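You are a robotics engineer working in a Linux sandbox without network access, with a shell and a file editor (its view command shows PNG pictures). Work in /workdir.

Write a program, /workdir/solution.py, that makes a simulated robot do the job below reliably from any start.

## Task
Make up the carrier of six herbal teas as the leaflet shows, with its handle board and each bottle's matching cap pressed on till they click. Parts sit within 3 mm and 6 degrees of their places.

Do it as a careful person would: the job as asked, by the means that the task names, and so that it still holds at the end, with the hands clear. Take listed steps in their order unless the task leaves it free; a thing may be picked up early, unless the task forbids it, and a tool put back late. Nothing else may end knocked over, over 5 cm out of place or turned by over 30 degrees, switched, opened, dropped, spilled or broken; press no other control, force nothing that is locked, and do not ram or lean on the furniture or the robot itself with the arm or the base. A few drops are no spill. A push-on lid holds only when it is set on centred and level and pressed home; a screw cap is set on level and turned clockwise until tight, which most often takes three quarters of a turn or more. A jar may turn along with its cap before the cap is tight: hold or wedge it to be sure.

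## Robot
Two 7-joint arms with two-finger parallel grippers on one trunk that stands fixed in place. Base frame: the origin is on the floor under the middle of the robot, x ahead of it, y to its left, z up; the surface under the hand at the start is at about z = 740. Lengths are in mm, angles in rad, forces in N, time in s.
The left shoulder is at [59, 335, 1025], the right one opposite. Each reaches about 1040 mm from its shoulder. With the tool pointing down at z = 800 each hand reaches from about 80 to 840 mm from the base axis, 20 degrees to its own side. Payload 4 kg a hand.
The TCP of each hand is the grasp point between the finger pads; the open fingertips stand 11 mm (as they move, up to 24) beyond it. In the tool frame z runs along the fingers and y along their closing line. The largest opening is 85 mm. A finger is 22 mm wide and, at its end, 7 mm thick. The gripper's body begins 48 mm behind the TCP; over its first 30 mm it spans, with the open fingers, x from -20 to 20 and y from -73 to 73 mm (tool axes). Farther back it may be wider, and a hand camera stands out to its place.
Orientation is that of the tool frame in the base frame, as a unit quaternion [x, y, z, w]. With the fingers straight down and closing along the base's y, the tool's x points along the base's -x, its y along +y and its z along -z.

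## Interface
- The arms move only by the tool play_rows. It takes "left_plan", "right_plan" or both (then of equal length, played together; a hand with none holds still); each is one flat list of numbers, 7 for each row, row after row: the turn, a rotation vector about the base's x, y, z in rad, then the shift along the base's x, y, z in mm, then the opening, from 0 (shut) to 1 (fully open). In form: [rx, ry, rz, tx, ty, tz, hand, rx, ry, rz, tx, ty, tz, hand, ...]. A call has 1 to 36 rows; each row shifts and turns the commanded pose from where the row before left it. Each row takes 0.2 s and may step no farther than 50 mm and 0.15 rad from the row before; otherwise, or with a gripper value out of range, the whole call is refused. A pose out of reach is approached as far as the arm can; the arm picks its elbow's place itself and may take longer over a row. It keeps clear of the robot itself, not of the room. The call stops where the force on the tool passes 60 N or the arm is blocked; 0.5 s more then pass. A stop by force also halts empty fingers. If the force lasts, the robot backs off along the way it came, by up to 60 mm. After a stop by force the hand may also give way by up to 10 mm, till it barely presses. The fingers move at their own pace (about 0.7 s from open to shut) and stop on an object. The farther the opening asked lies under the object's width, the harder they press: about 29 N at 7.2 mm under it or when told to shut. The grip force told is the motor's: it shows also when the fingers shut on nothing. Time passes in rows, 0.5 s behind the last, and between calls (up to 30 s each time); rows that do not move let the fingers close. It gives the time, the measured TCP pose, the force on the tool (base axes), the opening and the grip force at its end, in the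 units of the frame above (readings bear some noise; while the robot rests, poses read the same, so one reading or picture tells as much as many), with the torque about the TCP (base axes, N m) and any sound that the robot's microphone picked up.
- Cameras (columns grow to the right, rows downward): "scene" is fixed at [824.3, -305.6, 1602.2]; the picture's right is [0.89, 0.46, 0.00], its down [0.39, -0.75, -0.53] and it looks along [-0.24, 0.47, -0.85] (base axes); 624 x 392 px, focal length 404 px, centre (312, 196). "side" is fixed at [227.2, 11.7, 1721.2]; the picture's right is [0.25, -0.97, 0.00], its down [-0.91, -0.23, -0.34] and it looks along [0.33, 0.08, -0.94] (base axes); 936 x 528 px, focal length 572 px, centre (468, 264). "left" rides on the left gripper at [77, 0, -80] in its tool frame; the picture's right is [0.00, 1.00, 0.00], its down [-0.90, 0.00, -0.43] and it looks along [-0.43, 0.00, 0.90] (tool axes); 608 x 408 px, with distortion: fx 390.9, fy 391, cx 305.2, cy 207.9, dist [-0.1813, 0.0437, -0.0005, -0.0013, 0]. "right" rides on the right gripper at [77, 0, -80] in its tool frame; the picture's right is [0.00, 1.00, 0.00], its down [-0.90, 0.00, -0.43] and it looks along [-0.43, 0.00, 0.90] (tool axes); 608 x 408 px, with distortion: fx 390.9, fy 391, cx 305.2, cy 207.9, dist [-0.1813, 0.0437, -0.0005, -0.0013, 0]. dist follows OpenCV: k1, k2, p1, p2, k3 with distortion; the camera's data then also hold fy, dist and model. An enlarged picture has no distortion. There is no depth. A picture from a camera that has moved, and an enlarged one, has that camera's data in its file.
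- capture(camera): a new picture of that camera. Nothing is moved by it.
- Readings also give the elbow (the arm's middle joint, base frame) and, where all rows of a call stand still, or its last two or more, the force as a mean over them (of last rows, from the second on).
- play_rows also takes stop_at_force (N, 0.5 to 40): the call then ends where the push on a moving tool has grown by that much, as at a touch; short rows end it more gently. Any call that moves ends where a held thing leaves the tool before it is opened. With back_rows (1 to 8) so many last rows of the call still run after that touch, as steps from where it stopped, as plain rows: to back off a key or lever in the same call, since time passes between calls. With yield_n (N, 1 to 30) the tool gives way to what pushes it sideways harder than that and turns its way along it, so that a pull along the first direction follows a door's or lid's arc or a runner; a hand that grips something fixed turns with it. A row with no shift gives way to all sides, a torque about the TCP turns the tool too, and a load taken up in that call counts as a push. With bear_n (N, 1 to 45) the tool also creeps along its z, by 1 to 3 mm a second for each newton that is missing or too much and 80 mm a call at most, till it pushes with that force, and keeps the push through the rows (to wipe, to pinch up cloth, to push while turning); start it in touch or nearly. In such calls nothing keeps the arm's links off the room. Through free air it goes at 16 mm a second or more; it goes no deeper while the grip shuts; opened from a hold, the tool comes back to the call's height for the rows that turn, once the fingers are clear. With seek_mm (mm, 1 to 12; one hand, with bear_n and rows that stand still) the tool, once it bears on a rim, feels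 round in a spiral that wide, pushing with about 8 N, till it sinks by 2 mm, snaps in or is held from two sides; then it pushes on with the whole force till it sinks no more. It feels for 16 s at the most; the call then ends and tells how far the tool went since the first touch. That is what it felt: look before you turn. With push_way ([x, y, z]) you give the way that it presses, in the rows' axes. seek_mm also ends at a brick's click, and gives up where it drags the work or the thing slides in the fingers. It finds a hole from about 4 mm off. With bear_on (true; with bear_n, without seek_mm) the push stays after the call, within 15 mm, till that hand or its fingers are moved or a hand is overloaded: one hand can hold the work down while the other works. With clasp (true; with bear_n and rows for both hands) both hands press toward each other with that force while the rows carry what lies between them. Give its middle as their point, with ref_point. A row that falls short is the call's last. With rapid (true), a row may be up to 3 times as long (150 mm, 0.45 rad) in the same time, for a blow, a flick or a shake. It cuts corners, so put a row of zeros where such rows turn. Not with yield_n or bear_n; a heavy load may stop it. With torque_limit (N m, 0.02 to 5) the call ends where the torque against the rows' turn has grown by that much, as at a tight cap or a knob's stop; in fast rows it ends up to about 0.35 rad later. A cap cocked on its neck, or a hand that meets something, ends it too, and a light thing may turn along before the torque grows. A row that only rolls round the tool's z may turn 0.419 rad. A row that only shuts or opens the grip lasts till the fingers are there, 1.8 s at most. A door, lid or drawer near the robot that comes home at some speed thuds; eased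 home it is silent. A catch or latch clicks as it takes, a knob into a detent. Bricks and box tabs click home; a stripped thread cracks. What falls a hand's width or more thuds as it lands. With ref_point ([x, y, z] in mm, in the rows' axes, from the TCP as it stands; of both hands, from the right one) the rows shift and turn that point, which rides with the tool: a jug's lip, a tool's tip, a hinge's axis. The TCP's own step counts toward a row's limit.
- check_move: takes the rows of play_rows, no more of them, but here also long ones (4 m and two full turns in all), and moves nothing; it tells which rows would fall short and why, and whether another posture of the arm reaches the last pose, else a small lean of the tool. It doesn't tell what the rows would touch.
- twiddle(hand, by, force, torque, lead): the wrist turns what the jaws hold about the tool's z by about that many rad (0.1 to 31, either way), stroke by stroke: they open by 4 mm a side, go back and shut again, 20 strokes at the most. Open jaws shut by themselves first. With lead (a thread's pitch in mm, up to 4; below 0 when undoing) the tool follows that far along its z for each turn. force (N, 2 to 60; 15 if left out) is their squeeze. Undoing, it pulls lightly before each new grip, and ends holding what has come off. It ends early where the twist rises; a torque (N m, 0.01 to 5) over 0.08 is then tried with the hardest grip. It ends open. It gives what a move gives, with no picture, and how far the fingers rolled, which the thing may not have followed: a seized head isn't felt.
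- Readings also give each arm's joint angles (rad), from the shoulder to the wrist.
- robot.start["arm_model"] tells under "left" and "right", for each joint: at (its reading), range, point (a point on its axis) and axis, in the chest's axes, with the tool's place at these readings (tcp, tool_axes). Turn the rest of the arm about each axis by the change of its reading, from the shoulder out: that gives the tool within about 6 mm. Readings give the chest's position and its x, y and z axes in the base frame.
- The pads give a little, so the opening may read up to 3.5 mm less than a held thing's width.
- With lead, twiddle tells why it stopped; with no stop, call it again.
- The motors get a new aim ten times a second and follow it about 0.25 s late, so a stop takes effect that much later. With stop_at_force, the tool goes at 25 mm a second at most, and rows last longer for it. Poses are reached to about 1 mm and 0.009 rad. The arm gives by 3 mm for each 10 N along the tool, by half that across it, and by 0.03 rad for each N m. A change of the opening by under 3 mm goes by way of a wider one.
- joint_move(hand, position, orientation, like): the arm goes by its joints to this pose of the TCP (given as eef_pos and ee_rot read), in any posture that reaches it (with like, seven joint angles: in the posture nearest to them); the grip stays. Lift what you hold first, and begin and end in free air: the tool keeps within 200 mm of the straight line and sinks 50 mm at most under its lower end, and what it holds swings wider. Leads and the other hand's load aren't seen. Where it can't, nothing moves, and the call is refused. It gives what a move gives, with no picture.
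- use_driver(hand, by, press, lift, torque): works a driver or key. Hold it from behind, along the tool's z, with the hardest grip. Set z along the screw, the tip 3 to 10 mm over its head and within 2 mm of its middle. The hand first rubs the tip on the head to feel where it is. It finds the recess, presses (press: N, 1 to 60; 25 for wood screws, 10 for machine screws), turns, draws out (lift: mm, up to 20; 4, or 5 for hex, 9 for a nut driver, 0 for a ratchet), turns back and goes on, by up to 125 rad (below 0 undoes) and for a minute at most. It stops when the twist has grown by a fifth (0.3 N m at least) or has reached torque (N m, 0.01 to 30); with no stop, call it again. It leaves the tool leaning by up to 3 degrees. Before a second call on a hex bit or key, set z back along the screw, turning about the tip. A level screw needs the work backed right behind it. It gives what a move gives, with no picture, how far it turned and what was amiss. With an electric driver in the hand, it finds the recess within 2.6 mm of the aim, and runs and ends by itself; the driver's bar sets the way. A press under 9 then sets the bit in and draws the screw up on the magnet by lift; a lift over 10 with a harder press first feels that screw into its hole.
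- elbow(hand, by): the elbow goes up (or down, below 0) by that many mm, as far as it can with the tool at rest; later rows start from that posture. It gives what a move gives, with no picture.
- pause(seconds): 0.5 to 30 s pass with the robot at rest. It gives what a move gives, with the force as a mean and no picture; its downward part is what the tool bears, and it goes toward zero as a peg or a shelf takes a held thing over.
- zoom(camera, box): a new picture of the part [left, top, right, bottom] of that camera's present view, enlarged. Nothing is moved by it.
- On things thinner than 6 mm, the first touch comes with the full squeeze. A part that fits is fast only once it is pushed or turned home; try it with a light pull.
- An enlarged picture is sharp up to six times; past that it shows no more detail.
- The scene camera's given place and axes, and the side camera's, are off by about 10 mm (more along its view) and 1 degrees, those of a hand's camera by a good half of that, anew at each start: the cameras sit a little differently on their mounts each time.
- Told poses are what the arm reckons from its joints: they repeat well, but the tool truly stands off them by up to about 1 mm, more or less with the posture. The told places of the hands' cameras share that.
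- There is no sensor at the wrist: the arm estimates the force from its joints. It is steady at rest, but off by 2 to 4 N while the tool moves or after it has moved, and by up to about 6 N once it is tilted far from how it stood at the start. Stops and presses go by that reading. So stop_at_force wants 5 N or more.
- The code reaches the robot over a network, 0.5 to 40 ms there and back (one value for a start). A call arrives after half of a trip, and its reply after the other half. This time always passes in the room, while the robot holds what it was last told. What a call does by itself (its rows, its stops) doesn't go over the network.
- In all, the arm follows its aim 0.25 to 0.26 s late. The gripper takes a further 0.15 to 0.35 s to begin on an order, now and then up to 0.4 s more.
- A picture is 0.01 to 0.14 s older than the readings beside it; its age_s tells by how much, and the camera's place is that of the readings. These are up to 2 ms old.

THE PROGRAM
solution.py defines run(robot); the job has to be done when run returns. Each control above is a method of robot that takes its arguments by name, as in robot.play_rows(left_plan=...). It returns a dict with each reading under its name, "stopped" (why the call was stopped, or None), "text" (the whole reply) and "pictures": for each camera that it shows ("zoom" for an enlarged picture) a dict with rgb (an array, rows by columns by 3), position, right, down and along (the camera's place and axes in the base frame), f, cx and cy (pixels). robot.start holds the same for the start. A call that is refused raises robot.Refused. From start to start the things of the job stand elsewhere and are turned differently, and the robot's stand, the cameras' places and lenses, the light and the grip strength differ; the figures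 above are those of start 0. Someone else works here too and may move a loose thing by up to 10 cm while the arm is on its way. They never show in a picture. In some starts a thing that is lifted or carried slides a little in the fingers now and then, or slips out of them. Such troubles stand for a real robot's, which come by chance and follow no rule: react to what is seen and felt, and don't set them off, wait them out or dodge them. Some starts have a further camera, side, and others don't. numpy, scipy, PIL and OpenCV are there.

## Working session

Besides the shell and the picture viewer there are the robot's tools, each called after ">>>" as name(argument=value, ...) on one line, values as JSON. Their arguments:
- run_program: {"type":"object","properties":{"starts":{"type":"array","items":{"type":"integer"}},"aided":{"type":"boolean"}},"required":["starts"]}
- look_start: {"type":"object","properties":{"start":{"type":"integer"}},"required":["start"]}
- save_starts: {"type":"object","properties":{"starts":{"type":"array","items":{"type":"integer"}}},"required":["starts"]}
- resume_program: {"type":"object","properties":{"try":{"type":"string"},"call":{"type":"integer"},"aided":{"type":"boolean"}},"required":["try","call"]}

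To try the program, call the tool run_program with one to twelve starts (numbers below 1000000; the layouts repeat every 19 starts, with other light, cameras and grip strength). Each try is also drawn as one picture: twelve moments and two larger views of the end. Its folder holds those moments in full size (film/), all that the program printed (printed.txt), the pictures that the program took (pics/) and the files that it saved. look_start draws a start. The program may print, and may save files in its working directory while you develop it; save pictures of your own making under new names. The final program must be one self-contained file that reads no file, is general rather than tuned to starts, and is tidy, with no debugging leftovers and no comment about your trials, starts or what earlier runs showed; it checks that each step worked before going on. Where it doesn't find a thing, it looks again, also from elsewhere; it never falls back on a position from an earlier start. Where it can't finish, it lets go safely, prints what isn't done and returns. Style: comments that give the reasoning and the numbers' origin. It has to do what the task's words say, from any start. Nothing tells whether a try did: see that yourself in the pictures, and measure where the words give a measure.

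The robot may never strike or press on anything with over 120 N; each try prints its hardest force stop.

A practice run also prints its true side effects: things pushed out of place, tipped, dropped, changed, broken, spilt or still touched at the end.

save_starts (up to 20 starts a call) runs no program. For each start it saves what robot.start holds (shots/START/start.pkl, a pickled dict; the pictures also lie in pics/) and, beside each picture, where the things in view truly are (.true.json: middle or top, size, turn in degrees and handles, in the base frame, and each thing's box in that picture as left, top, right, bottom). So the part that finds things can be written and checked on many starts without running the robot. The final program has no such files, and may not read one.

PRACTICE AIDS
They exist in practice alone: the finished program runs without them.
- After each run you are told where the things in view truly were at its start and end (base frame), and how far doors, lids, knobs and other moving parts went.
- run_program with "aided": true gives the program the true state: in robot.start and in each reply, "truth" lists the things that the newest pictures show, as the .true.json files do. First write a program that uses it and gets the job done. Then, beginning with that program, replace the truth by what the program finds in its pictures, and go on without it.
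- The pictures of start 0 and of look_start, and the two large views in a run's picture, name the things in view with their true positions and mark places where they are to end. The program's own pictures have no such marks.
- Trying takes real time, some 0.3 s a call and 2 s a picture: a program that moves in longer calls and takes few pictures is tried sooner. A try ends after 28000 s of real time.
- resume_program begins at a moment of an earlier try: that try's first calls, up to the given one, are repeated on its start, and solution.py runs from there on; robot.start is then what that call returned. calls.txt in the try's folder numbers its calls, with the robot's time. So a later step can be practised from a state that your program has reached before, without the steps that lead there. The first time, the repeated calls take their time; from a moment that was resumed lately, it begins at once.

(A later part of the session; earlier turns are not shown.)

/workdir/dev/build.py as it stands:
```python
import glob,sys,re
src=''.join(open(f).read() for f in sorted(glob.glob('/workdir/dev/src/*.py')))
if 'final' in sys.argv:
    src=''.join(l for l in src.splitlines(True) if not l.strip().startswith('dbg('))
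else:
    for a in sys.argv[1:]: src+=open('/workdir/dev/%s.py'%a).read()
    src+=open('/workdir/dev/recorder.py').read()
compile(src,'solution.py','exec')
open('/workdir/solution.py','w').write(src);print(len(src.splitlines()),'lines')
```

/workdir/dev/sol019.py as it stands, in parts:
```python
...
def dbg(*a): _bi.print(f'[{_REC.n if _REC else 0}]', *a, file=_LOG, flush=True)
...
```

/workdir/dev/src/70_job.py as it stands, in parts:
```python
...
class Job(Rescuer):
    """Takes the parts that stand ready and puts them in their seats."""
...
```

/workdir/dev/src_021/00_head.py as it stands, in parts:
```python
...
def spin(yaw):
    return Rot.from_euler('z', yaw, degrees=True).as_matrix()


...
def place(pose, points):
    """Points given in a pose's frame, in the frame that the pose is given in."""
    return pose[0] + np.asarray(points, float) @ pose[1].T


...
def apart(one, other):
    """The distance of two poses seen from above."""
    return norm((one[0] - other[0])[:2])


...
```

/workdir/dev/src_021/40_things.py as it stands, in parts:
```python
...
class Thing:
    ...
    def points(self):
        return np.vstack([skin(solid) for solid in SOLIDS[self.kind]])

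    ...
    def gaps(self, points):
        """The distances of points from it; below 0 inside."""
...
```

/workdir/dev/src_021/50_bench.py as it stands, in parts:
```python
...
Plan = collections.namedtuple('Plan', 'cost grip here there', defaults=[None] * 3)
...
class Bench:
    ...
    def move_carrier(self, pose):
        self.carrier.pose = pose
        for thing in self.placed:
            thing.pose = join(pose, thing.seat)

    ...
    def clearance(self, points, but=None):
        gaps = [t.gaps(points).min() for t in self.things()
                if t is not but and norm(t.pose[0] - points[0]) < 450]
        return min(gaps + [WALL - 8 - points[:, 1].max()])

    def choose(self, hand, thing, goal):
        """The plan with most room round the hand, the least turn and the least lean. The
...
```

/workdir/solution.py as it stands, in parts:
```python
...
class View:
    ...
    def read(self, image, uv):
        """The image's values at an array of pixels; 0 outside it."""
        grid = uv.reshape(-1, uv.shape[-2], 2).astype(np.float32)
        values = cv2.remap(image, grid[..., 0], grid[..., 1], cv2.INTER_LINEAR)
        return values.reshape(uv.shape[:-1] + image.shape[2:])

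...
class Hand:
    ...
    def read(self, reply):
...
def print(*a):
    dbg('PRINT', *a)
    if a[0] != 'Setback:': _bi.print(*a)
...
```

```bash
cd /workdir; cat runs/01[2-9]*/log.txt runs/020*/log.txt | grep "PRINT Setback" | sed 's/.*Setback: //; s/yellow\|red\|green//' | cut -c1-60 | sort | uniq -c | sort -rn | head -40; cat dev/drop.py | head -60
```

```text
     74 the arm fell short
     72 the divider has slipped out
     39 there is no free place for the divider
     30 the  bottle has slipped out
     24 the handle has slipped out
     23 the  cap has slipped out
     18 there is no free place for the handle
     17 the fingers missed the divider
     13 the divider cannot be gripped as it lies
     10 no divider stands ready
      9 the handle does not go in
      8 the fingers touched something on the way to the handle
      8 no  bottle was found
      7 no  bottle stands ready
      4 the fingers touched something on the way to the divider
      4 the  cap has been moved
      4 a move was stopped: stopped in row 2 (left hand): the arm wa
      3 the handle cannot be gripped as it lies
      3 a move was stopped: stopped in row 1 (left hand): the arm wa
      2 there is no room to grip the divider
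      2 the fingers missed the handle
      1 the divider has been moved
      1 the  bottle is not where it was
      1 no handle was found
      1 no handle stands ready
      1 a move was stopped: stopped in row 9 (right hand): the arm w
      1 a move was stopped: stopped in row 4 (left hand): the arm wa
      1 a move was stopped: stopped in row 3 (left hand): the arm wa
      1 a move was stopped: stopped in row 23 (left hand): the arm w
      1 a move was stopped: stopped in row 17 (left hand): the arm w
      1 a move was stopped: stopped in row 16 (left hand): the arm w
      1 a move was stopped: stopped in row 12 (left hand): the arm w
      1 a move was stopped: stopped in row 1 (right hand): the held 


# ---- development only: lets some things fall on their way
_play, _take, _init = Hand.play, Job.take, Job.__init__
_D = {'armed': {}, 'todo': [], 'rng': None}


def _init2(self, robot):
    _init(self, robot)
    _D['rng'] = rng = np.random.default_rng(int(abs(robot.start['pictures']['scene']['position'][0]) * 1000))
    _D['todo'] = [int(rng.choice(c)) for c in _CHOICES]
    dbg('TODO', _D['todo'])


def _take2(self, hand, kind, colour, goal):
    _take(self, hand, kind, colour, goal)
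    n = 2 if kind == 'handle' else len(self.placed)
    _D['armed'].pop(hand.side, None)
    if n in _D['todo']:
        _D['todo'].remove(n)
        _D['armed'][hand.side] = hand.aim[0][2] + _D['rng'].uniform(*{'divider': (25, 85), 'handle': (20, 85)}.get(kind, (40, 150)))


def _play2(self, steps, **options):
    z = _D['armed'].get(self.side)
    high = np.nonzero(self.aim[0][2] + np.cumsum([s[2] for _, s in steps]) > (z or 0))[0]
    if not (z and self.load and len(high)) or options:
        return _play(self, steps, **options)
    del _D['armed'][self.side]
    k = int(high[0]) + 1
    steps = steps[:k + 3] + [(np.zeros(3), np.zeros(3))] * 4
    w = (self.width + 4) / WIDE
    plan = [float(v) for i, (t, s) in enumerate(steps) for v in (*t, *s, w if k - 2 <= i < len(steps) - 2 else 0)]
    self.read(self.robot.play_rows(**{self.side + '_plan': plan}))
    dbg('DROP', self.load, k, len(steps), self.pose[0])
    self.aim, self.moves, load, self.load = self.pose, 1, self.load, None
    raise Setback(f'the {load} has slipped out', self.pose[0])


Hand.play, Job.take, Job.__init__ = _play2, _take2, _init2
_CHOICES = [range(3, 9), range(3, 9), range(9, 15), range(9, 15)]
```

```bash
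cd /workdir/dev; sed -n 83,127p src/60_rescue.py; sed -n 264,335p src/60_rescue.py; sed -n 396,440p src/60_rescue.py
```

```text
class Rescuer(Bench):
    """Finds a part that has fallen, however it lies, and stands it on the worktop again."""

    def __init__(self, robot):
        super().__init__(robot)
        self.lost = None    # where a part was last seen or felt
        self.vain = 0       # searches of the whole worktop that found nothing
        self.tried = []     # grips on fallen parts: the tool's pose, the part's middle
        self.refused = []   # places where the load could not be set down

    def scan(self, x, y):
        """A view from above a site, and the points of all that stands out in it."""
        hand, x = self.left if y > -110 else self.right, np.clip(x, 520, 720)
        self.park(self.other(hand))
        views = [self.look_from(hand, x + dx, min(y, 360) + dy, 1110, 25 if x > 600 else 15)
                 for dx, dy in ((0, 0), (40, 0), (0, 40), (-40, 0), (0, -40))]
        return views[0], stereo(views)

    def seek(self, kind, colour):
        """Scans where a part was lost and then all over, each time from other places.
        Gives the part and the cloud of all else."""
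        views, clouds = list(self.views), []
        known = [t for t in self.things() if t not in self.unseen]

        def look(site, poses=()):
            view, points = self.scan(*site)
            views.append(view)
            clouds.append(points)
            return find_fallen(nearest(views, view.eye, 6), points, kind, colour, known, poses)

        for site in ([] if self.lost is None else [self.lost[:2]]) + SITES:
            site = np.add(site, ((0, 0), (-35, 55), (35, -55))[self.vain % 3])
            thing, agree = look(site)
            dbg('seek', kind, site, '%.2f' % agree, thing.middle() if agree else '')
            if agree > 0.4 and norm(thing.middle()[:2] - site) > 70:
                thing, agree = look(thing.middle()[:2], [thing.pose])
            if agree > (0.42 if kind == 'bottle' else 0.52):        # glass shows its edges less well
                dbg('FOUND', thing, '%.2f' % agree, thing.middle(), 'tilt %.0f' % np.degrees(angle(thing.pose[1][:, 2], UP)))
                cloud = np.vstack(clouds)
                cloud = cloud[cloud[:, 2] > TABLE + 7]
                return thing, cloud[np.min([t.gaps(cloud) for t in known + [thing]], 0) > 5]
        self.vain += 1
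        raise Setback(f'no {Thing(kind, None, colour)} was found')

        giver.go(backed(giver.aim, 30), backed(giver.aim, 110), pace=15)
        self.park(giver)

    def spots(self, hand):
        """Free places on the worktop for the load, those with most room round them first.
        Places from which it is hard to take again come last."""
        load = hand.load
        foot = np.unique(load.points()[:, :2].round(), axis=0) @ np.eye(2, 3)
        places = lattice((165, 15), (315, 15), (180, 15)) + (585, 115, 0)       # x, y, yaw within reach
        feet = np.einsum('kij,nj->kni', spin(places[:, 2:])[:, :2], foot) + places[:, None, :2]
        # The gripper passes over the caps and the rack, but needs room beside taller things.
        others = np.vstack([hull for t in self.things() for hull in t.hulls()])
        tall = others[others[:, 2] > TABLE + 30]
        low, high = (cKDTree(some[:, :2]).query(feet)[0].min(1) for some in (others, tall))
        far = norm(places[:, :2] - hand.aim[0][:2], axis=1)
        cost = 50 / np.clip(low, 1, 30) + 250 / np.clip(high, 1, 110) + far / 300
        around = (foot[:, None] + lattice((8, 4), (8, 4), 0)).reshape(-1, 3)
        fingers, awkward = hand_points(round(hand.width + 20)), []
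        for k in np.argsort(cost + 99 * (low < 11))[:min(2500, (low >= 11).sum())]:
            pose = at(*places[k, :2], TABLE, places[k, 2])
            there = hand.carrying(pose)
            if (hand.spare(raised(there, 30)) > 0 and hand.strain(there) < 1
                    and bare(self.views, place(pose, around)) and self.clearance(place(there, fingers)) > 6):
                if len(awkward) < 150 and not self.handy(Thing(load.kind, pose, load.colour)):
                    awkward.append(pose)
                else:
                    yield pose
        yield from awkward

    def set_down(self, hand):
        """Stands the load on the worktop, by touch. A board stands on its edge. A place
        where that fails is not tried again, be it out of reach or not free after all."""
        load, touches = hand.load, 0
        for pose in self.spots(hand):
            if any(apart(pose, other) < 60 for other in self.refused):
                continue
            dbg('set_down', load, pose[0], heading(pose[1][:, 0]))
            self.refused.append(pose)
            there = hand.carrying(pose)
            self.travel(hand, hand.within_reach(raised(there, 30)), above=True)
            hand.go(hand.within_reach(raised(there, 60)), raised(there, 28), pace=20)
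            hand.feel(7, (14, 3), (24, 1.5))
            over, touches = join(hand.pose, hand.hold)[0][2] - TABLE, touches + 1
            dbg('stood %.1f' % over)
            hand.go(hand.pose)
            if over < 11 or touches > 3:        # on a cap it would stand 14.5 mm high
                # The fingers are drawn back till nothing of the load is left between them.
                points = hand.load_points()
                depth = tip(hand.width) - points[np.abs(points[:, 0]) < 25, 2].min(initial=0)
                hand.let_go(hand.width + 20)
                load.pose, self.refused = pose, []
                self.loose.append(load)
                clear = backed(hand.aim, np.clip(depth + 8, 25, 80))
                hand.go(clear, hand.within_reach(raised(clear, 20)), pace=12)
                return
        raise Setback(f'there is no free place for the {load}')

    def lay_back(self, hand):
        """Lays the load where and as it was picked up, by touch."""
        self.travel(hand, hand.within_reach(raised(hand.source, 40)))
        hand.feel(7, (45, 2))
        hand.let_go(min(WIDE, hand.width + 10))
        hand.go(backed(hand.pose, 45), pace=12)

    def best_way(self, thing, cloud):
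        """The hand and pinch for a part, if there is one from which it can be stood up."""
        for _, hand, pinch in self.pick_ways(thing, cloud)[:12]:
            if upright(pinch) or self.meeting(hand, thing.kind, pinch)[0]:
                return hand, pinch
        return None, None

    def press_on(self, hand, tips, opening, force):
        hand.rebase()       # the tool has crept to keep its push

    def make_room(self, thing, cloud):
        """Moves away a standing part that bars a pinch, or else the fallen part itself."""
        loose, self.loose = self.loose, []
        pinch = self.best_way(thing, cloud)[1]
        self.loose = loose
        if pinch and loose:
            points = place(thing.pose, reaching(pinch))
            barring = min(loose, key=lambda t: t.gaps(points).min())
            if barring.gaps(points).min() < 1 and self.best_way(barring, cloud)[1]:
                self.loose.remove(barring)
                self.fallen.append(barring)
                return self.rescue(barring, cloud)
        return self.draw_aside(thing, cloud)

    def rescue(self, thing, cloud):
        """Picks a part up as it lies, changes hands if it can't be stood up so, and sets it down.
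        Two grips that failed at one place mean that something unseen is in the way."""
        hand, pinch = self.best_way(thing, cloud)
        if not pinch:
            self.make_room(thing, cloud)
            return
        if sum(norm(thing.middle() - middle) < 12 for _, middle in self.tried) % 3 == 2:
            self.tried.append((thing.pose, thing.middle()))
            self.draw_aside(thing, cloud)
            return
        ready = backed(join(thing.pose, pinch.pose), tip(spread(pinch)))
        dbg('RESCUE', hand.side, pinch.middle, pinch.width, 'tilt %.0f' % np.degrees(angle(ready[1][:, 2], -UP)), '' if upright(pinch) else 'handover')
        self.tried.append((join(thing.pose, closed(pinch)), thing.middle()))
        self.park(self.other(hand))
        self.travel(hand, hand.within_reach(backed(ready, 45)), spread(pinch))
        self.close_on(hand, thing, pinch)
        self.fallen.remove(thing)
        hand.feel(25, (25, 3), way=UP)      # gently, as it may be caught under something
        if not upright(pinch):
            self.hand_over(hand, pinch)
            hand = self.other(hand)
        self.set_down(hand)
        self.park(hand)
```

```bash
cd /workdir/dev; cat > moved.py <<'E'


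# ---- development only: wrong beliefs stand for things that were moved; some parts count as ungrippable
_M = {}
_init7, _take7, _choose7 = Job.__init__, Job.take, Job.choose
def _init8(self, robot):
    _init7(self, robot)
    _M['rng'] = r = np.random.default_rng(int(abs(robot.start['pictures']['scene']['position'][0]) * 1000))
    _M['carrier'] = [int(r.choice(c)) for c in (range(0, 3), range(3, 9), range(9, 15))]
    _M['bottle'] = [int(r.choice(range(3, 9)))]
    _M['awk'] = [int(r.choice(c)) for c in (range(3, 9), range(9, 15))] + ([int(r.choice(2))] if r.random() < 0.4 else [])
    _M['barred'] = []
    dbg('TODO', {k: v for k, v in _M.items() if k != 'rng'})
def _off(pose, yaw):
    r = _M['rng']
    a = r.uniform(0, 6.28)
    return pose[0] + r.uniform(60, 95) * np.array([np.cos(a), np.sin(a), 0]), spin(r.uniform(-yaw, yaw)) @ pose[1]
def _take8(self, hand, kind, colour, goal):
    n = 2 if kind == 'handle' else len(self.placed)
    same = [t for t in self.loose if (t.kind, t.colour) == (kind, colour)]
    if n in _M['awk'] and same:
        _M['awk'].remove(n)
        _M['barred'].append((kind, same[0].pose))
        dbg('BARRED', same[0], same[0].pose[0])
    elif n in _M['bottle'] and same:
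        _M['bottle'].remove(n)
        t = min(same, key=lambda t: self.choose(hand, t, goal).cost)
        for _ in range(50):
            p = _off(t.pose, 0)
            if self.clearance(place(p, t.points()), t) > 25 and p[0][0] < 760:
                dbg('MOVED', t, t.pose[0], p[0])
                t.pose = p
                break
    _take7(self, hand, kind, colour, goal)
_put7 = Job.put
def _put8(self, hand, seat):
    if len(self.placed) in _M['carrier']:
        _M['carrier'].remove(len(self.placed))
        for _ in range(50):
            p = _off(self.carrier.pose, 15)
            pts = place(p, self.carrier.points())
            if p[0][0] < 710 and min(t.gaps(pts).min() for t in self.loose + [self.rack] if t) > 3:
                dbg('MOVED carrier', self.carrier.pose[0], p[0])
                self.move_carrier(p)
                break
    _put7(self, hand, seat)
def _choose8(self, hand, thing, goal):
    if any(k == thing.kind and apart(p, thing.pose) < 15 for k, p in _M['barred']):
        return Plan(np.inf)
    return _choose7(self, hand, thing, goal)
Job.__init__, Job.take, Job.put, Job.choose = _init8, _take8, _put8, _choose8
E
cd ..; python dev/build.py moved
```

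```text
2255 lines
```

>>> run_program(starts=[83,84,85,86,88,92], aided=true)

```text
start 83: the program ran to its end; ended at 765 s after 475 calls; force stops 0; side effects: none; picture: runs/022_start83/film.png
truly, at the start (base frame, mm): wooden bottle carrier middle [697.0, 129.0, 771.0], turned -83.0 degrees; short divider middle [749.0, -35.0, 777.0], turned 0.0 degrees; short divider middle [749.0, -75.0, 777.0], turned 0.0 degrees; yellow tea bottle middle [437.0, 212.0, 802.0], turned -59.0 degrees; yellow tea bottle middle [736.0, 391.0, 802.0], turned 37.0 degrees; red tea bottle middle [715.0, 305.0, 802.0], turned 41.0 degrees; red tea bottle middle [628.0, 425.0, 802.0], turned 4.0 degrees; green tea bottle middle [571.0, 285.0, 802.0], turned 15.0 degrees; green tea bottle middle [450.0, 358.0, 802.0], turned 11.0 degrees; handle board middle [749.0, -115.0, 829.0], turned 0.0 degrees; yellow bottle cap middle [495.0, 55.0, 747.0], turned 127.0 degrees; yellow bottle cap middle [480.0, -158.0, 747.0], turned 103.0 degrees; red bottle cap middle [407.0, -6.0, 747.0], turned 113.0 degrees; red bottle cap middle [501.0, -42.0, 747.0], turned 78.0 degrees; green bottle cap middle [591.0, -202.0, 747.0], turned 128.0 degrees; green bottle cap middle [591.0, -96.0, 747.0], turned 55.0 degrees
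truly, at the end (base frame, mm): wooden bottle carrier middle [697.0, 129.0, 771.0], turned -83.0 degrees; short divider middle [693.0, 159.0, 781.0], turned 7.0 degrees; short divider middle [700.0, 99.0, 781.0], turned 7.0 degrees; yellow tea bottle middle [659.0, 185.0, 810.0], turned -52.0 degrees; yellow tea bottle middle [719.0, 192.0, 810.0], turned 52.0 degrees; red tea bottle middle [726.0, 133.0, 810.0], turned 48.0 degrees; red tea bottle middle [667.0, 126.0, 810.0], turned -26.0 degrees; green tea bottle middle [674.0, 66.0, 810.0], turned 56.0 degrees; green tea bottle middle [734.0, 73.0, 810.0], turned 10.0 degrees; handle board middle [697.0, 129.0, 833.0], turned 97.0 degrees; yellow bottle cap middle [719.0, 192.0, 868.0], turned 134.0 degrees; yellow bottle cap middle [659.0, 185.0, 868.0], turned 102.0 degrees; red bottle cap middle [667.0, 126.0, 868.0], turned 127.0 degrees; red bottle cap middle [726.0, 133.0, 868.0], turned 84.0 degrees; green bottle cap middle [674.0, 66.0, 868.0], turned 143.0 degrees; green bottle cap middle [734.0, 73.0, 868.0], turned 62.0 degrees
Done

start 84: the program ran to its end; ended at 915 s after 566 calls; force stops 0; side effects: none; picture: runs/022_start84/film.png
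truly, at the start (base frame, mm): wooden bottle carrier middle [619.0, 126.0, 771.0], turned -93.0 degrees; short divider middle [749.0, -35.0, 777.0], turned 0.0 degrees; short divider middle [749.0, -75.0, 777.0], turned 0.0 degrees; yellow tea bottle middle [486.0, 240.0, 802.0], turned -45.0 degrees; yellow tea bottle middle [746.0, 407.0, 802.0], turned 48.0 degrees; red tea bottle middle [765.0, 174.0, 802.0], turned 44.0 degrees; red tea bottle middle [639.0, 400.0, 802.0], turned 30.0 degrees; green tea bottle middle [709.0, 297.0, 802.0], turned 23.0 degrees; green tea bottle middle [516.0, 334.0, 802.0], turned -7.0 degrees; handle board middle [749.0, -115.0, 829.0], turned 0.0 degrees; yellow bottle cap middle [650.0, -70.0, 747.0], turned 122.0 degrees; yellow bottle cap middle [426.0, -73.0, 747.0], turned 52.0 degrees; red bottle cap middle [426.0, 20.0, 747.0], turned 57.0 degrees; red bottle cap middle [439.0, 86.0, 747.0], turned 91.0 degrees; green bottle cap middle [517.0, -197.0, 747.0], turned 74.0 degrees; green bottle cap middle [493.0, -56.0, 747.0], turned 108.0 degrees
truly, at the end (base frame, mm): wooden bottle carrier middle [619.0, 126.0, 771.0], turned -93.0 degrees; short divider middle [620.0, 156.0, 781.0], turned -3.0 degrees; short divider middle [618.0, 96.0, 781.0], turned -3.0 degrees; yellow tea bottle middle [652.0, 185.0, 810.0], turned -40.0 degrees; yellow tea bottle middle [593.0, 187.0, 810.0], turned 0.0 degrees; red tea bottle middle [649.0, 125.0, 810.0], turned 42.0 degrees; red tea bottle middle [589.0, 127.0, 810.0], turned 6.0 degrees; green tea bottle middle [646.0, 66.0, 810.0], turned 21.0 degrees; green tea bottle middle [587.0, 68.0, 810.0], turned 41.0 degrees; handle board middle [619.0, 126.0, 833.0],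 turned 87.0 degrees; yellow bottle cap middle [593.0, 187.0, 868.0], turned -17.0 degrees; yellow bottle cap middle [652.0, 185.0, 868.0], turned 49.0 degrees; red bottle cap middle [589.0, 127.0, 868.0], turned 62.0 degrees; red bottle cap middle [649.0, 125.0, 868.0], turned 44.0 degrees; green bottle cap middle [646.0, 66.0, 868.0], turned 72.0 degrees; green bottle cap middle [587.0, 68.0, 868.0], turned 113.0 degrees
Done

start 85: the program ran to its end; ended at 768 s after 482 calls; force stops 0; side effects: none; picture: runs/022_start85/film.png
truly, at the start (base frame, mm): wooden bottle carrier middle [654.0, 121.0, 771.0], turned -102.0 degrees; short divider middle [749.0, -35.0, 777.0], turned 0.0 degrees; short divider middle [749.0, -75.0, 777.0], turned 0.0 degrees; yellow tea bottle middle [534.0, 287.0, 802.0], turned -63.0 degrees; yellow tea bottle middle [725.0, 415.0, 802.0], turned 64.0 degrees; red tea bottle middle [713.0, 333.0, 802.0], turned 13.0 degrees; red tea bottle middle [623.0, 366.0, 802.0], turned 32.0 degrees; green tea bottle middle [615.0, 283.0, 802.0], turned 0.0 degrees; green tea bottle middle [448.0, 353.0, 802.0], turned 1.0 degrees; handle board middle [749.0, -115.0, 829.0], turned 0.0 degrees; yellow bottle cap middle [631.0, -39.0, 747.0], turned 66.0 degrees; yellow bottle cap middle [434.0, -177.0, 747.0], turned 74.0 degrees; red bottle cap middle [439.0, -27.0, 747.0], turned 103.0 degrees; red bottle cap middle [531.0, -22.0, 747.0], turned 94.0 degrees; green bottle cap middle [521.0, -164.0, 747.0], turned 76.0 degrees; green bottle cap middle [614.0, -124.0, 747.0], turned 75.0 degrees
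truly, at the end (base frame, mm): wooden bottle carrier middle [654.0, 121.0, 771.0], turned -102.0 degrees; short divider middle [661.0, 151.0, 781.0], turned -12.0 degrees; short divider middle [648.0, 92.0, 781.0], turned -12.0 degrees; yellow tea bottle middle [695.0, 173.0, 810.0], turned -67.0 degrees; yellow tea bottle middle [638.0, 186.0, 810.0], turned 27.0 degrees; red tea bottle middle [624.0, 128.0, 810.0], turned 1.0 degrees; red tea bottle middle [684.0, 115.0, 810.0], turned 20.0 degrees; green tea bottle middle [611.0, 69.0, 810.0], turned -5.0 degrees; green tea bottle middle [670.0, 56.0, 810.0], turned -11.0 degrees; handle board middle [654.0, 121.0, 833.0], turned 78.0 degrees; yellow bottle cap middle [638.0, 186.0, 868.0], turned -104.0 degrees; yellow bottle cap middle [695.0, 173.0, 868.0], turned 70.0 degrees; red bottle cap middle [624.0, 128.0, 868.0], turned 99.0 degrees; red bottle cap middle [684.0, 115.0, 868.0], turned 82.0 degrees; green bottle cap middle [611.0, 69.0, 868.0], turned 72.0 degrees; green bottle cap middle [670.0, 56.0, 868.0], turned 63.0 degrees
Done

start 86: the program ran to its end; ended at 807 s after 508 calls; force stops 0; side effects: none; picture: runs/022_start86/film.png
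truly, at the start (base frame, mm): wooden bottle carrier middle [698.0, 109.0, 771.0], turned -88.0 degrees; short divider middle [749.0, -35.0, 777.0], turned 0.0 degrees; short divider middle [749.0, -75.0, 777.0], turned 0.0 degrees; yellow tea bottle middle [452.0, 231.0, 802.0], turned -30.0 degrees; yellow tea bottle middle [741.0, 386.0, 802.0], turned 40.0 degrees; red tea bottle middle [738.0, 276.0, 802.0], turned 49.0 degrees; red tea bottle middle [615.0, 367.0, 802.0], turned 21.0 degrees; green tea bottle middle [539.0, 195.0, 802.0], turned 22.0 degrees; green tea bottle middle [439.0, 334.0, 802.0], turned -19.0 degrees; handle board middle [749.0, -115.0, 829.0], turned 0.0 degrees; yellow bottle cap middle [597.0, -40.0, 747.0], turned 100.0 degrees; yellow bottle cap middle [524.0, -155.0, 747.0], turned 88.0 degrees; red bottle cap middle [593.0, 19.0, 747.0], turned 94.0 degrees; red bottle cap middle [514.0, 32.0, 747.0], turned 67.0 degrees; green bottle cap middle [695.0, -166.0, 747.0], turned 125.0 degrees; green bottle cap middle [526.0, -42.0, 747.0], turned 77.0 degrees
truly, at the end (base frame, mm): wooden bottle carrier middle [698.0, 109.0, 771.0], turned -88.0 degrees; short divider middle [697.0, 139.0, 781.0], turned 1.0 degrees; short divider middle [699.0, 79.0, 781.0], turned 2.0 degrees; yellow tea bottle middle [666.0, 168.0, 810.0], turned -41.0 degrees; yellow tea bottle middle [726.0, 169.0, 810.0], turned 50.0 degrees; red tea bottle middle [668.0, 108.0, 810.0], turned 50.0 degrees; red tea bottle middle [727.0, 110.0, 810.0], turned 22.0 degrees; green tea bottle middle [729.0, 50.0, 810.0], turned 15.0 degrees; green tea bottle middle [670.0, 48.0, 810.0], turned -18.0 degrees; handle board middle [698.0, 109.0, 833.0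], turned 91.0 degrees; yellow bottle cap middle [666.0, 168.0, 868.0], turned 165.0 degrees; yellow bottle cap middle [726.0, 169.0, 868.0], turned 89.0 degrees; red bottle cap middle [668.0, 108.0, 868.0], turned 118.0 degrees; red bottle cap middle [727.0, 110.0, 868.0], turned 65.0 degrees; green bottle cap middle [670.0, 48.0, 868.0], turned -150.0 degrees; green bottle cap middle [729.0, 50.0, 868.0], turned 78.0 degrees
Done

start 88: the program ran to its end; ended at 794 s after 506 calls; force stops 0; side effects: none; picture: runs/022_start88/film.png
truly, at the start (base frame, mm): wooden bottle carrier middle [617.0, 123.0, 771.0], turned -96.0 degrees; short divider middle [749.0, -35.0, 777.0], turned 0.0 degrees; short divider middle [749.0, -75.0, 777.0], turned 0.0 degrees; yellow tea bottle middle [437.0, 228.0, 802.0], turned -52.0 degrees; yellow tea bottle middle [723.0, 395.0, 802.0], turned 28.0 degrees; red tea bottle middle [744.0, 243.0, 802.0], turned 57.0 degrees; red tea bottle middle [622.0, 394.0, 802.0], turned 21.0 degrees; green tea bottle middle [659.0, 310.0, 802.0], turned 14.0 degrees; green tea bottle middle [499.0, 388.0, 802.0], turned -46.0 degrees; handle board middle [749.0, -115.0, 829.0], turned 0.0 degrees; yellow bottle cap middle [498.0, 66.0, 747.0], turned 107.0 degrees; yellow bottle cap middle [444.0, -63.0, 747.0], turned 86.0 degrees; red bottle cap middle [583.0, -35.0, 747.0], turned 56.0 degrees; red bottle cap middle [508.0, -77.0, 747.0], turned 105.0 degrees; green bottle cap middle [612.0, -215.0, 747.0], turned 73.0 degrees; green bottle cap middle [619.0, -135.0, 747.0], turned 75.0 degrees
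truly, at the end (base frame, mm): wooden bottle carrier middle [617.0, 123.0, 771.0], turned -96.0 degrees; short divider middle [621.0, 153.0, 781.0], turned -6.0 degrees; short divider middle [614.0, 93.0, 781.0], turned -6.0 degrees; yellow tea bottle middle [655.0, 180.0, 810.0], turned -51.0 degrees; yellow tea bottle middle [594.0, 186.0, 810.0], turned -31.0 degrees; red tea bottle middle [647.0, 119.0, 810.0], turned 51.0 degrees; red tea bottle middle [589.0, 126.0, 810.0], turned 16.0 degrees; green tea bottle middle [582.0, 66.0, 810.0], turned 15.0 degrees; green tea bottle middle [642.0, 60.0, 810.0], turned -52.0 degrees; handle board middle [617.0, 123.0, 833.0], turned 84.0 degrees; yellow bottle cap middle [655.0, 180.0, 868.0], turned 138.0 degrees; yellow bottle cap middle [594.0, 186.0, 868.0], turned 145.0 degrees; red bottle cap middle [589.0, 126.0, 868.0], turned 14.0 degrees; red bottle cap middle [647.0, 119.0, 868.0], turned 173.0 degrees; green bottle cap middle [582.0, 66.0, 868.0], turned 76.0 degrees; green bottle cap middle [642.0, 60.0, 868.0], turned 69.0 degrees
Done

start 92: the program ran to its end; ended at 966 s after 606 calls; force stops 0; side effects: none; picture: runs/022_start92/film.png
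truly, at the start (base frame, mm): wooden bottle carrier middle [616.0, 120.0, 771.0], turned -84.0 degrees; short divider middle [749.0, -35.0, 777.0], turned 0.0 degrees; short divider middle [749.0, -75.0, 777.0], turned 0.0 degrees; yellow tea bottle middle [538.0, 296.0, 802.0], turned -16.0 degrees; yellow tea bottle middle [736.0, 383.0, 802.0], turned 26.0 degrees; red tea bottle middle [787.0, 241.0, 802.0], turned 10.0 degrees; red tea bottle middle [630.0, 386.0, 802.0], turned 6.0 degrees; green tea bottle middle [673.0, 293.0, 802.0], turned -3.0 degrees; green tea bottle middle [509.0, 385.0, 802.0], turned 11.0 degrees; handle board middle [749.0, -115.0, 829.0], turned 0.0 degrees; yellow bottle cap middle [482.0, 48.0, 747.0], turned 112.0 degrees; yellow bottle cap middle [475.0, -178.0, 747.0], turned 74.0 degrees; red bottle cap middle [385.0, -15.0, 747.0], turned 74.0 degrees; red bottle cap middle [520.0, -92.0, 747.0], turned 99.0 degrees; green bottle cap middle [707.0, -163.0, 747.0], turned 101.0 degrees; green bottle cap middle [482.0, -25.0, 747.0], turned 79.0 degrees
truly, at the end (base frame, mm): wooden bottle carrier middle [616.0, 120.0, 771.0], turned -84.0 degrees; short divider middle [613.0, 150.0, 781.0], turned 6.0 degrees; short divider middle [619.0, 90.0, 781.0], turned 6.0 degrees; yellow tea bottle middle [640.0, 182.0, 810.0], turned -2.0 degrees; yellow tea bottle middle [579.0, 177.0, 810.0], turned -114.0 degrees; red tea bottle middle [586.0, 116.0, 810.0], turned 16.0 degrees; red tea bottle middle [645.0, 122.0, 810.0], turned 12.0 degrees; green tea bottle middle [593.0, 57.0, 810.0], turned 0.0 degrees; green tea bottle middle [652.0, 63.0, 810.0], turned 17.0 degrees; handle board middle [616.0, 120.0, 833.0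], turned 96.0 degrees; yellow bottle cap middle [579.0, 177.0, 868.0], turned 156.0 degrees; yellow bottle cap middle [640.0, 182.0, 868.0], turned 81.0 degrees; red bottle cap middle [586.0, 116.0, 868.0], turned -152.0 degrees; red bottle cap middle [645.0, 122.0, 868.0], turned 120.0 degrees; green bottle cap middle [593.0, 57.0, 868.0], turned -170.0 degrees; green bottle cap middle [652.0, 63.0, 868.0], turned 85.0 degrees
Done
```

```bash
cd /workdir; for r in runs/022_start*; do echo $r; grep "MOVED\|BARRED\|PRINT\|RESCUE\|set_down\|line_up" $r/log.txt | cut -c1-110; done
```

```text
runs/022_start83
[28] MOVED carrier [696.99 129.76 739.65] [629.75  84.7  739.65]
[137] MOVED carrier [696.72 129.52 739.05] [621.53 146.47 739.05]
[151] MOVED red bottle [628.31 424.98 739.6 ] [652.13 348.61 739.6 ]
[153] PRINT Setback: a bottle has been moved
[214] BARRED green bottle [570.72 285.44 740.68]
[214] PRINT Setback: there is no room to grip the green bottle
[243] RESCUE left [  0.   0. 118.] 31 tilt 0 
[251] set_down green bottle [510. 295. 740.] 105.00000000000001
[324] MOVED carrier [696.75 129.56 739.26] [648.38 167.   739.26]
[375] BARRED green cap [ 590.71 -200.46  740.31]
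[394] PRINT Setback: there is no room to grip the green cap
[423] RESCUE right [0.   0.   7.25] 38 tilt 12 
[430] PRINT Setback: the fingers missed the green cap
[475] PRINT Done
runs/022_start84
[21] BARRED divider [748.59 -73.45 742.89]
[52] PRINT Setback: there is no room to grip the divider
[55] set_down handle [ 630. -200.  740.] -29.999999999999996
[87] RESCUE right [-13.   0.  57.] 5 tilt 12 
[95] set_down divider [ 450. -200.  740.] -59.99999999999999
[130] MOVED carrier [618.48 127.63 739.78] [535.51  94.59 739.78]
[176] MOVED carrier [618.08 125.08 738.37] [559.73  95.83 738.37]
[250] BARRED green bottle [514.02 335.2  740.49]
[270] PRINT Setback: there is no room to grip the green bottle
[299] RESCUE left [  0.   0. 118.] 31 tilt 1 
[308] set_down green bottle [540. 385. 740.] 135.0
[354] BARRED yellow cap [648.9  -68.28 738.9 ]
[373] PRINT Setback: there is no room to grip the yellow cap
[402] RESCUE right [0.   0.   7.25] 38 tilt 1 
[410] set_down yellow cap [ 615. -110.  740.] -75.0
[441] PRINT Setback: the yellow cap has been moved
[489] MOVED carrier [618.43 127.63 738.91] [680.88 100.12 738.91]
[566] PRINT Done
runs/022_start85
[71] MOVED carrier [653.81 123.32 740.95] [694.61 174.3  740.95]
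[87] BARRED yellow bottle [725.   416.84 740.47]
[107] PRINT Setback: there is no room to grip the yellow bottle
[136] RESCUE left [  0.   0. 118.] 31 tilt 1 
[144] set_down yellow bottle [450. 190. 740.] -119.99999999999999
[199] MOVED carrier [653.7  122.77 740.89] [708.49 179.82 740.89]
[233] MOVED green bottle [448.11 354.62 742.18] [508.89 359.83 742.18]
[235] PRINT Setback: a bottle has been moved
[312] BARRED yellow cap [631.08 -36.78 740.64]
[312] PRINT Setback: there is no room to grip the yellow cap
[341] RESCUE right [0.   0.   7.25] 38 tilt 1 
[350] set_down yellow cap [540. -95. 740.] 135.0
[443] MOVED carrier [654.14 123.11 740.17] [582.18 152.93 740.17]
[482] PRINT Done
runs/022_start86
[71] MOVED carrier [697.91 107.8  740.53] [650.63 150.35 740.53]
[87] BARRED yellow bottle [452.5  230.02 740.96]
[107] PRINT Setback: there is no room to grip the yellow bottle
[136] RESCUE left [  0.   0. 118.] 31 tilt 0 
[144] set_down yellow bottle [420.  85. 740.] 105.00000000000001
[178] MOVED carrier [698.18 107.54 740.96] [630.62 137.63 740.96]
[213] MOVED red bottle [738.25 275.24 740.73] [683.98 314.1  740.73]
[215] PRINT Setback: a bottle has been moved
[293] BARRED yellow cap [597.51 -42.01 740.93]
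[301] MOVED carrier [698.28 107.82 739.87] [707.89 191.38 739.87]
[314] PRINT Setback: there is no room to grip the yellow cap
[345] RESCUE right [0.   0.   7.25] 38 tilt 1 
[354] set_down yellow cap [ 585. -110.  740.] 29.999999999999996
[406] PRINT Setback: the red cap has been moved
[508] PRINT Done
runs/022_start88
[71] MOVED carrier [616.55 122.21 739.55] [703.85 107.69 739.55]
[88] BARRED yellow bottle [723.3  394.37 740.  ]
[108] PRINT Setback: there is no room to grip the yellow bottle
[137] RESCUE left [  0.   0. 118.] 31 tilt 2 
[145] set_down yellow bottle [420. 235. 740.] -119.99999999999999
[179] MOVED carrier [616.92 122.01 739.22] [683.64 105.49 739.22]
[213] MOVED red bottle [621.95 393.07 740.42] [676.97 435.63 740.42]
[216] PRINT Setback: a bottle has been moved
[294] BARRED yellow cap [443.8  -63.31 738.6 ]
[302] MOVED carrier [616.84 122.14 739.36] [582.36 186.93 739.36]
[315] PRINT Setback: there is no room to grip the yellow cap
[344] RESCUE left [0.   0.   7.25] 38 tilt 1 
[352] set_down yellow cap [420. -20. 740.] 29.999999999999996
[402] PRINT Setback: the red cap has been moved
[506] PRINT Done
runs/022_start92
[63] BARRED divider [749.62 -74.62 745.56]
[63] PRINT Setback: there is no room to grip the divider
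[66] set_down handle [ 615. -200.  740.] -15.000000000000002
[99] RESCUE right [-13.   0.  57.] 5 tilt 12 
[107] set_down divider [420. -95. 740.] 75.0
[166] MOVED carrier [616.62 119.9  740.43] [673.88  87.   740.43]
[183] BARRED yellow bottle [737.62 383.49 740.56]
[203] MOVED yellow bottle [737.62 383.49 740.56] [699.8  435.97 740.56]
[206] PRINT Setback: the yellow bottle is not as it was
[224] PRINT Setback: there is no room to grip the yellow bottle
[253] RESCUE left [  0.   0. 118.] 31 tilt 12 
[261] set_down yellow bottle [420. 250. 740.] 89.99999999999999
[336] MOVED carrier [616.77 119.62 740.03] [608.93  29.87 740.03]
[379] PRINT Setback: the green bottle has slipped out
[443] MOVED carrier [617.08 119.84 740.08] [679.4   85.16 740.08]
[456] BARRED red cap [385.66 -14.92 740.55]
[475] PRINT Setback: there is no room to grip the red cap
[504] RESCUE left [0.   0.   7.25] 38 tilt 2 
[513] set_down red cap [420. -50. 740.] 119.99999999999999
[606] PRINT Done
```

```bash
cd /workdir; python dev/build.py final; grep -n "dbg\|open(\|pickle\|truth\|start [0-9]\|trial\|earlier run" solution.py; awk 'length>110' solution.py | wc -l; python -m pyflakes solution.py 2>&1 | head; python - <<'E'
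import ast
t=ast.parse(open('/workdir/solution.py').read())
for f in ast.walk(t):
    if isinstance(f,ast.FunctionDef):
        st={n.id for n in ast.walk(f) if isinstance(n,ast.Name) and isinstance(n.ctx,ast.Store)}
        ld={n.id for n in ast.walk(f) if isinstance(n,ast.Name) and isinstance(n.ctx,ast.Load)}
        u=st-ld-{'_'}
        if u: print(f.name,u)
names={n.id for n in ast.walk(t) if isinstance(n,ast.Name) and isinstance(n.ctx,ast.Load)}|{n.attr for n in ast.walk(t) if isinstance(n,ast.Attribute)}
print([f.name for f in ast.walk(t) if isinstance(f,ast.FunctionDef) and f.name not in names and not f.name.startswith('__')])
print([x.id for n in t.body if isinstance(n,ast.Assign) for tg in n.targets for x in ast.walk(tg) if isinstance(x,ast.Name) and x.id not in names])
E
md5sum solution.py; cp solution.py dev/final_a.py
```

```text
2141 lines
0
python3.13: No module named pyflakes
['run']
[]
39810651a2ee10cab9464432e3bb09e2  solution.py
```

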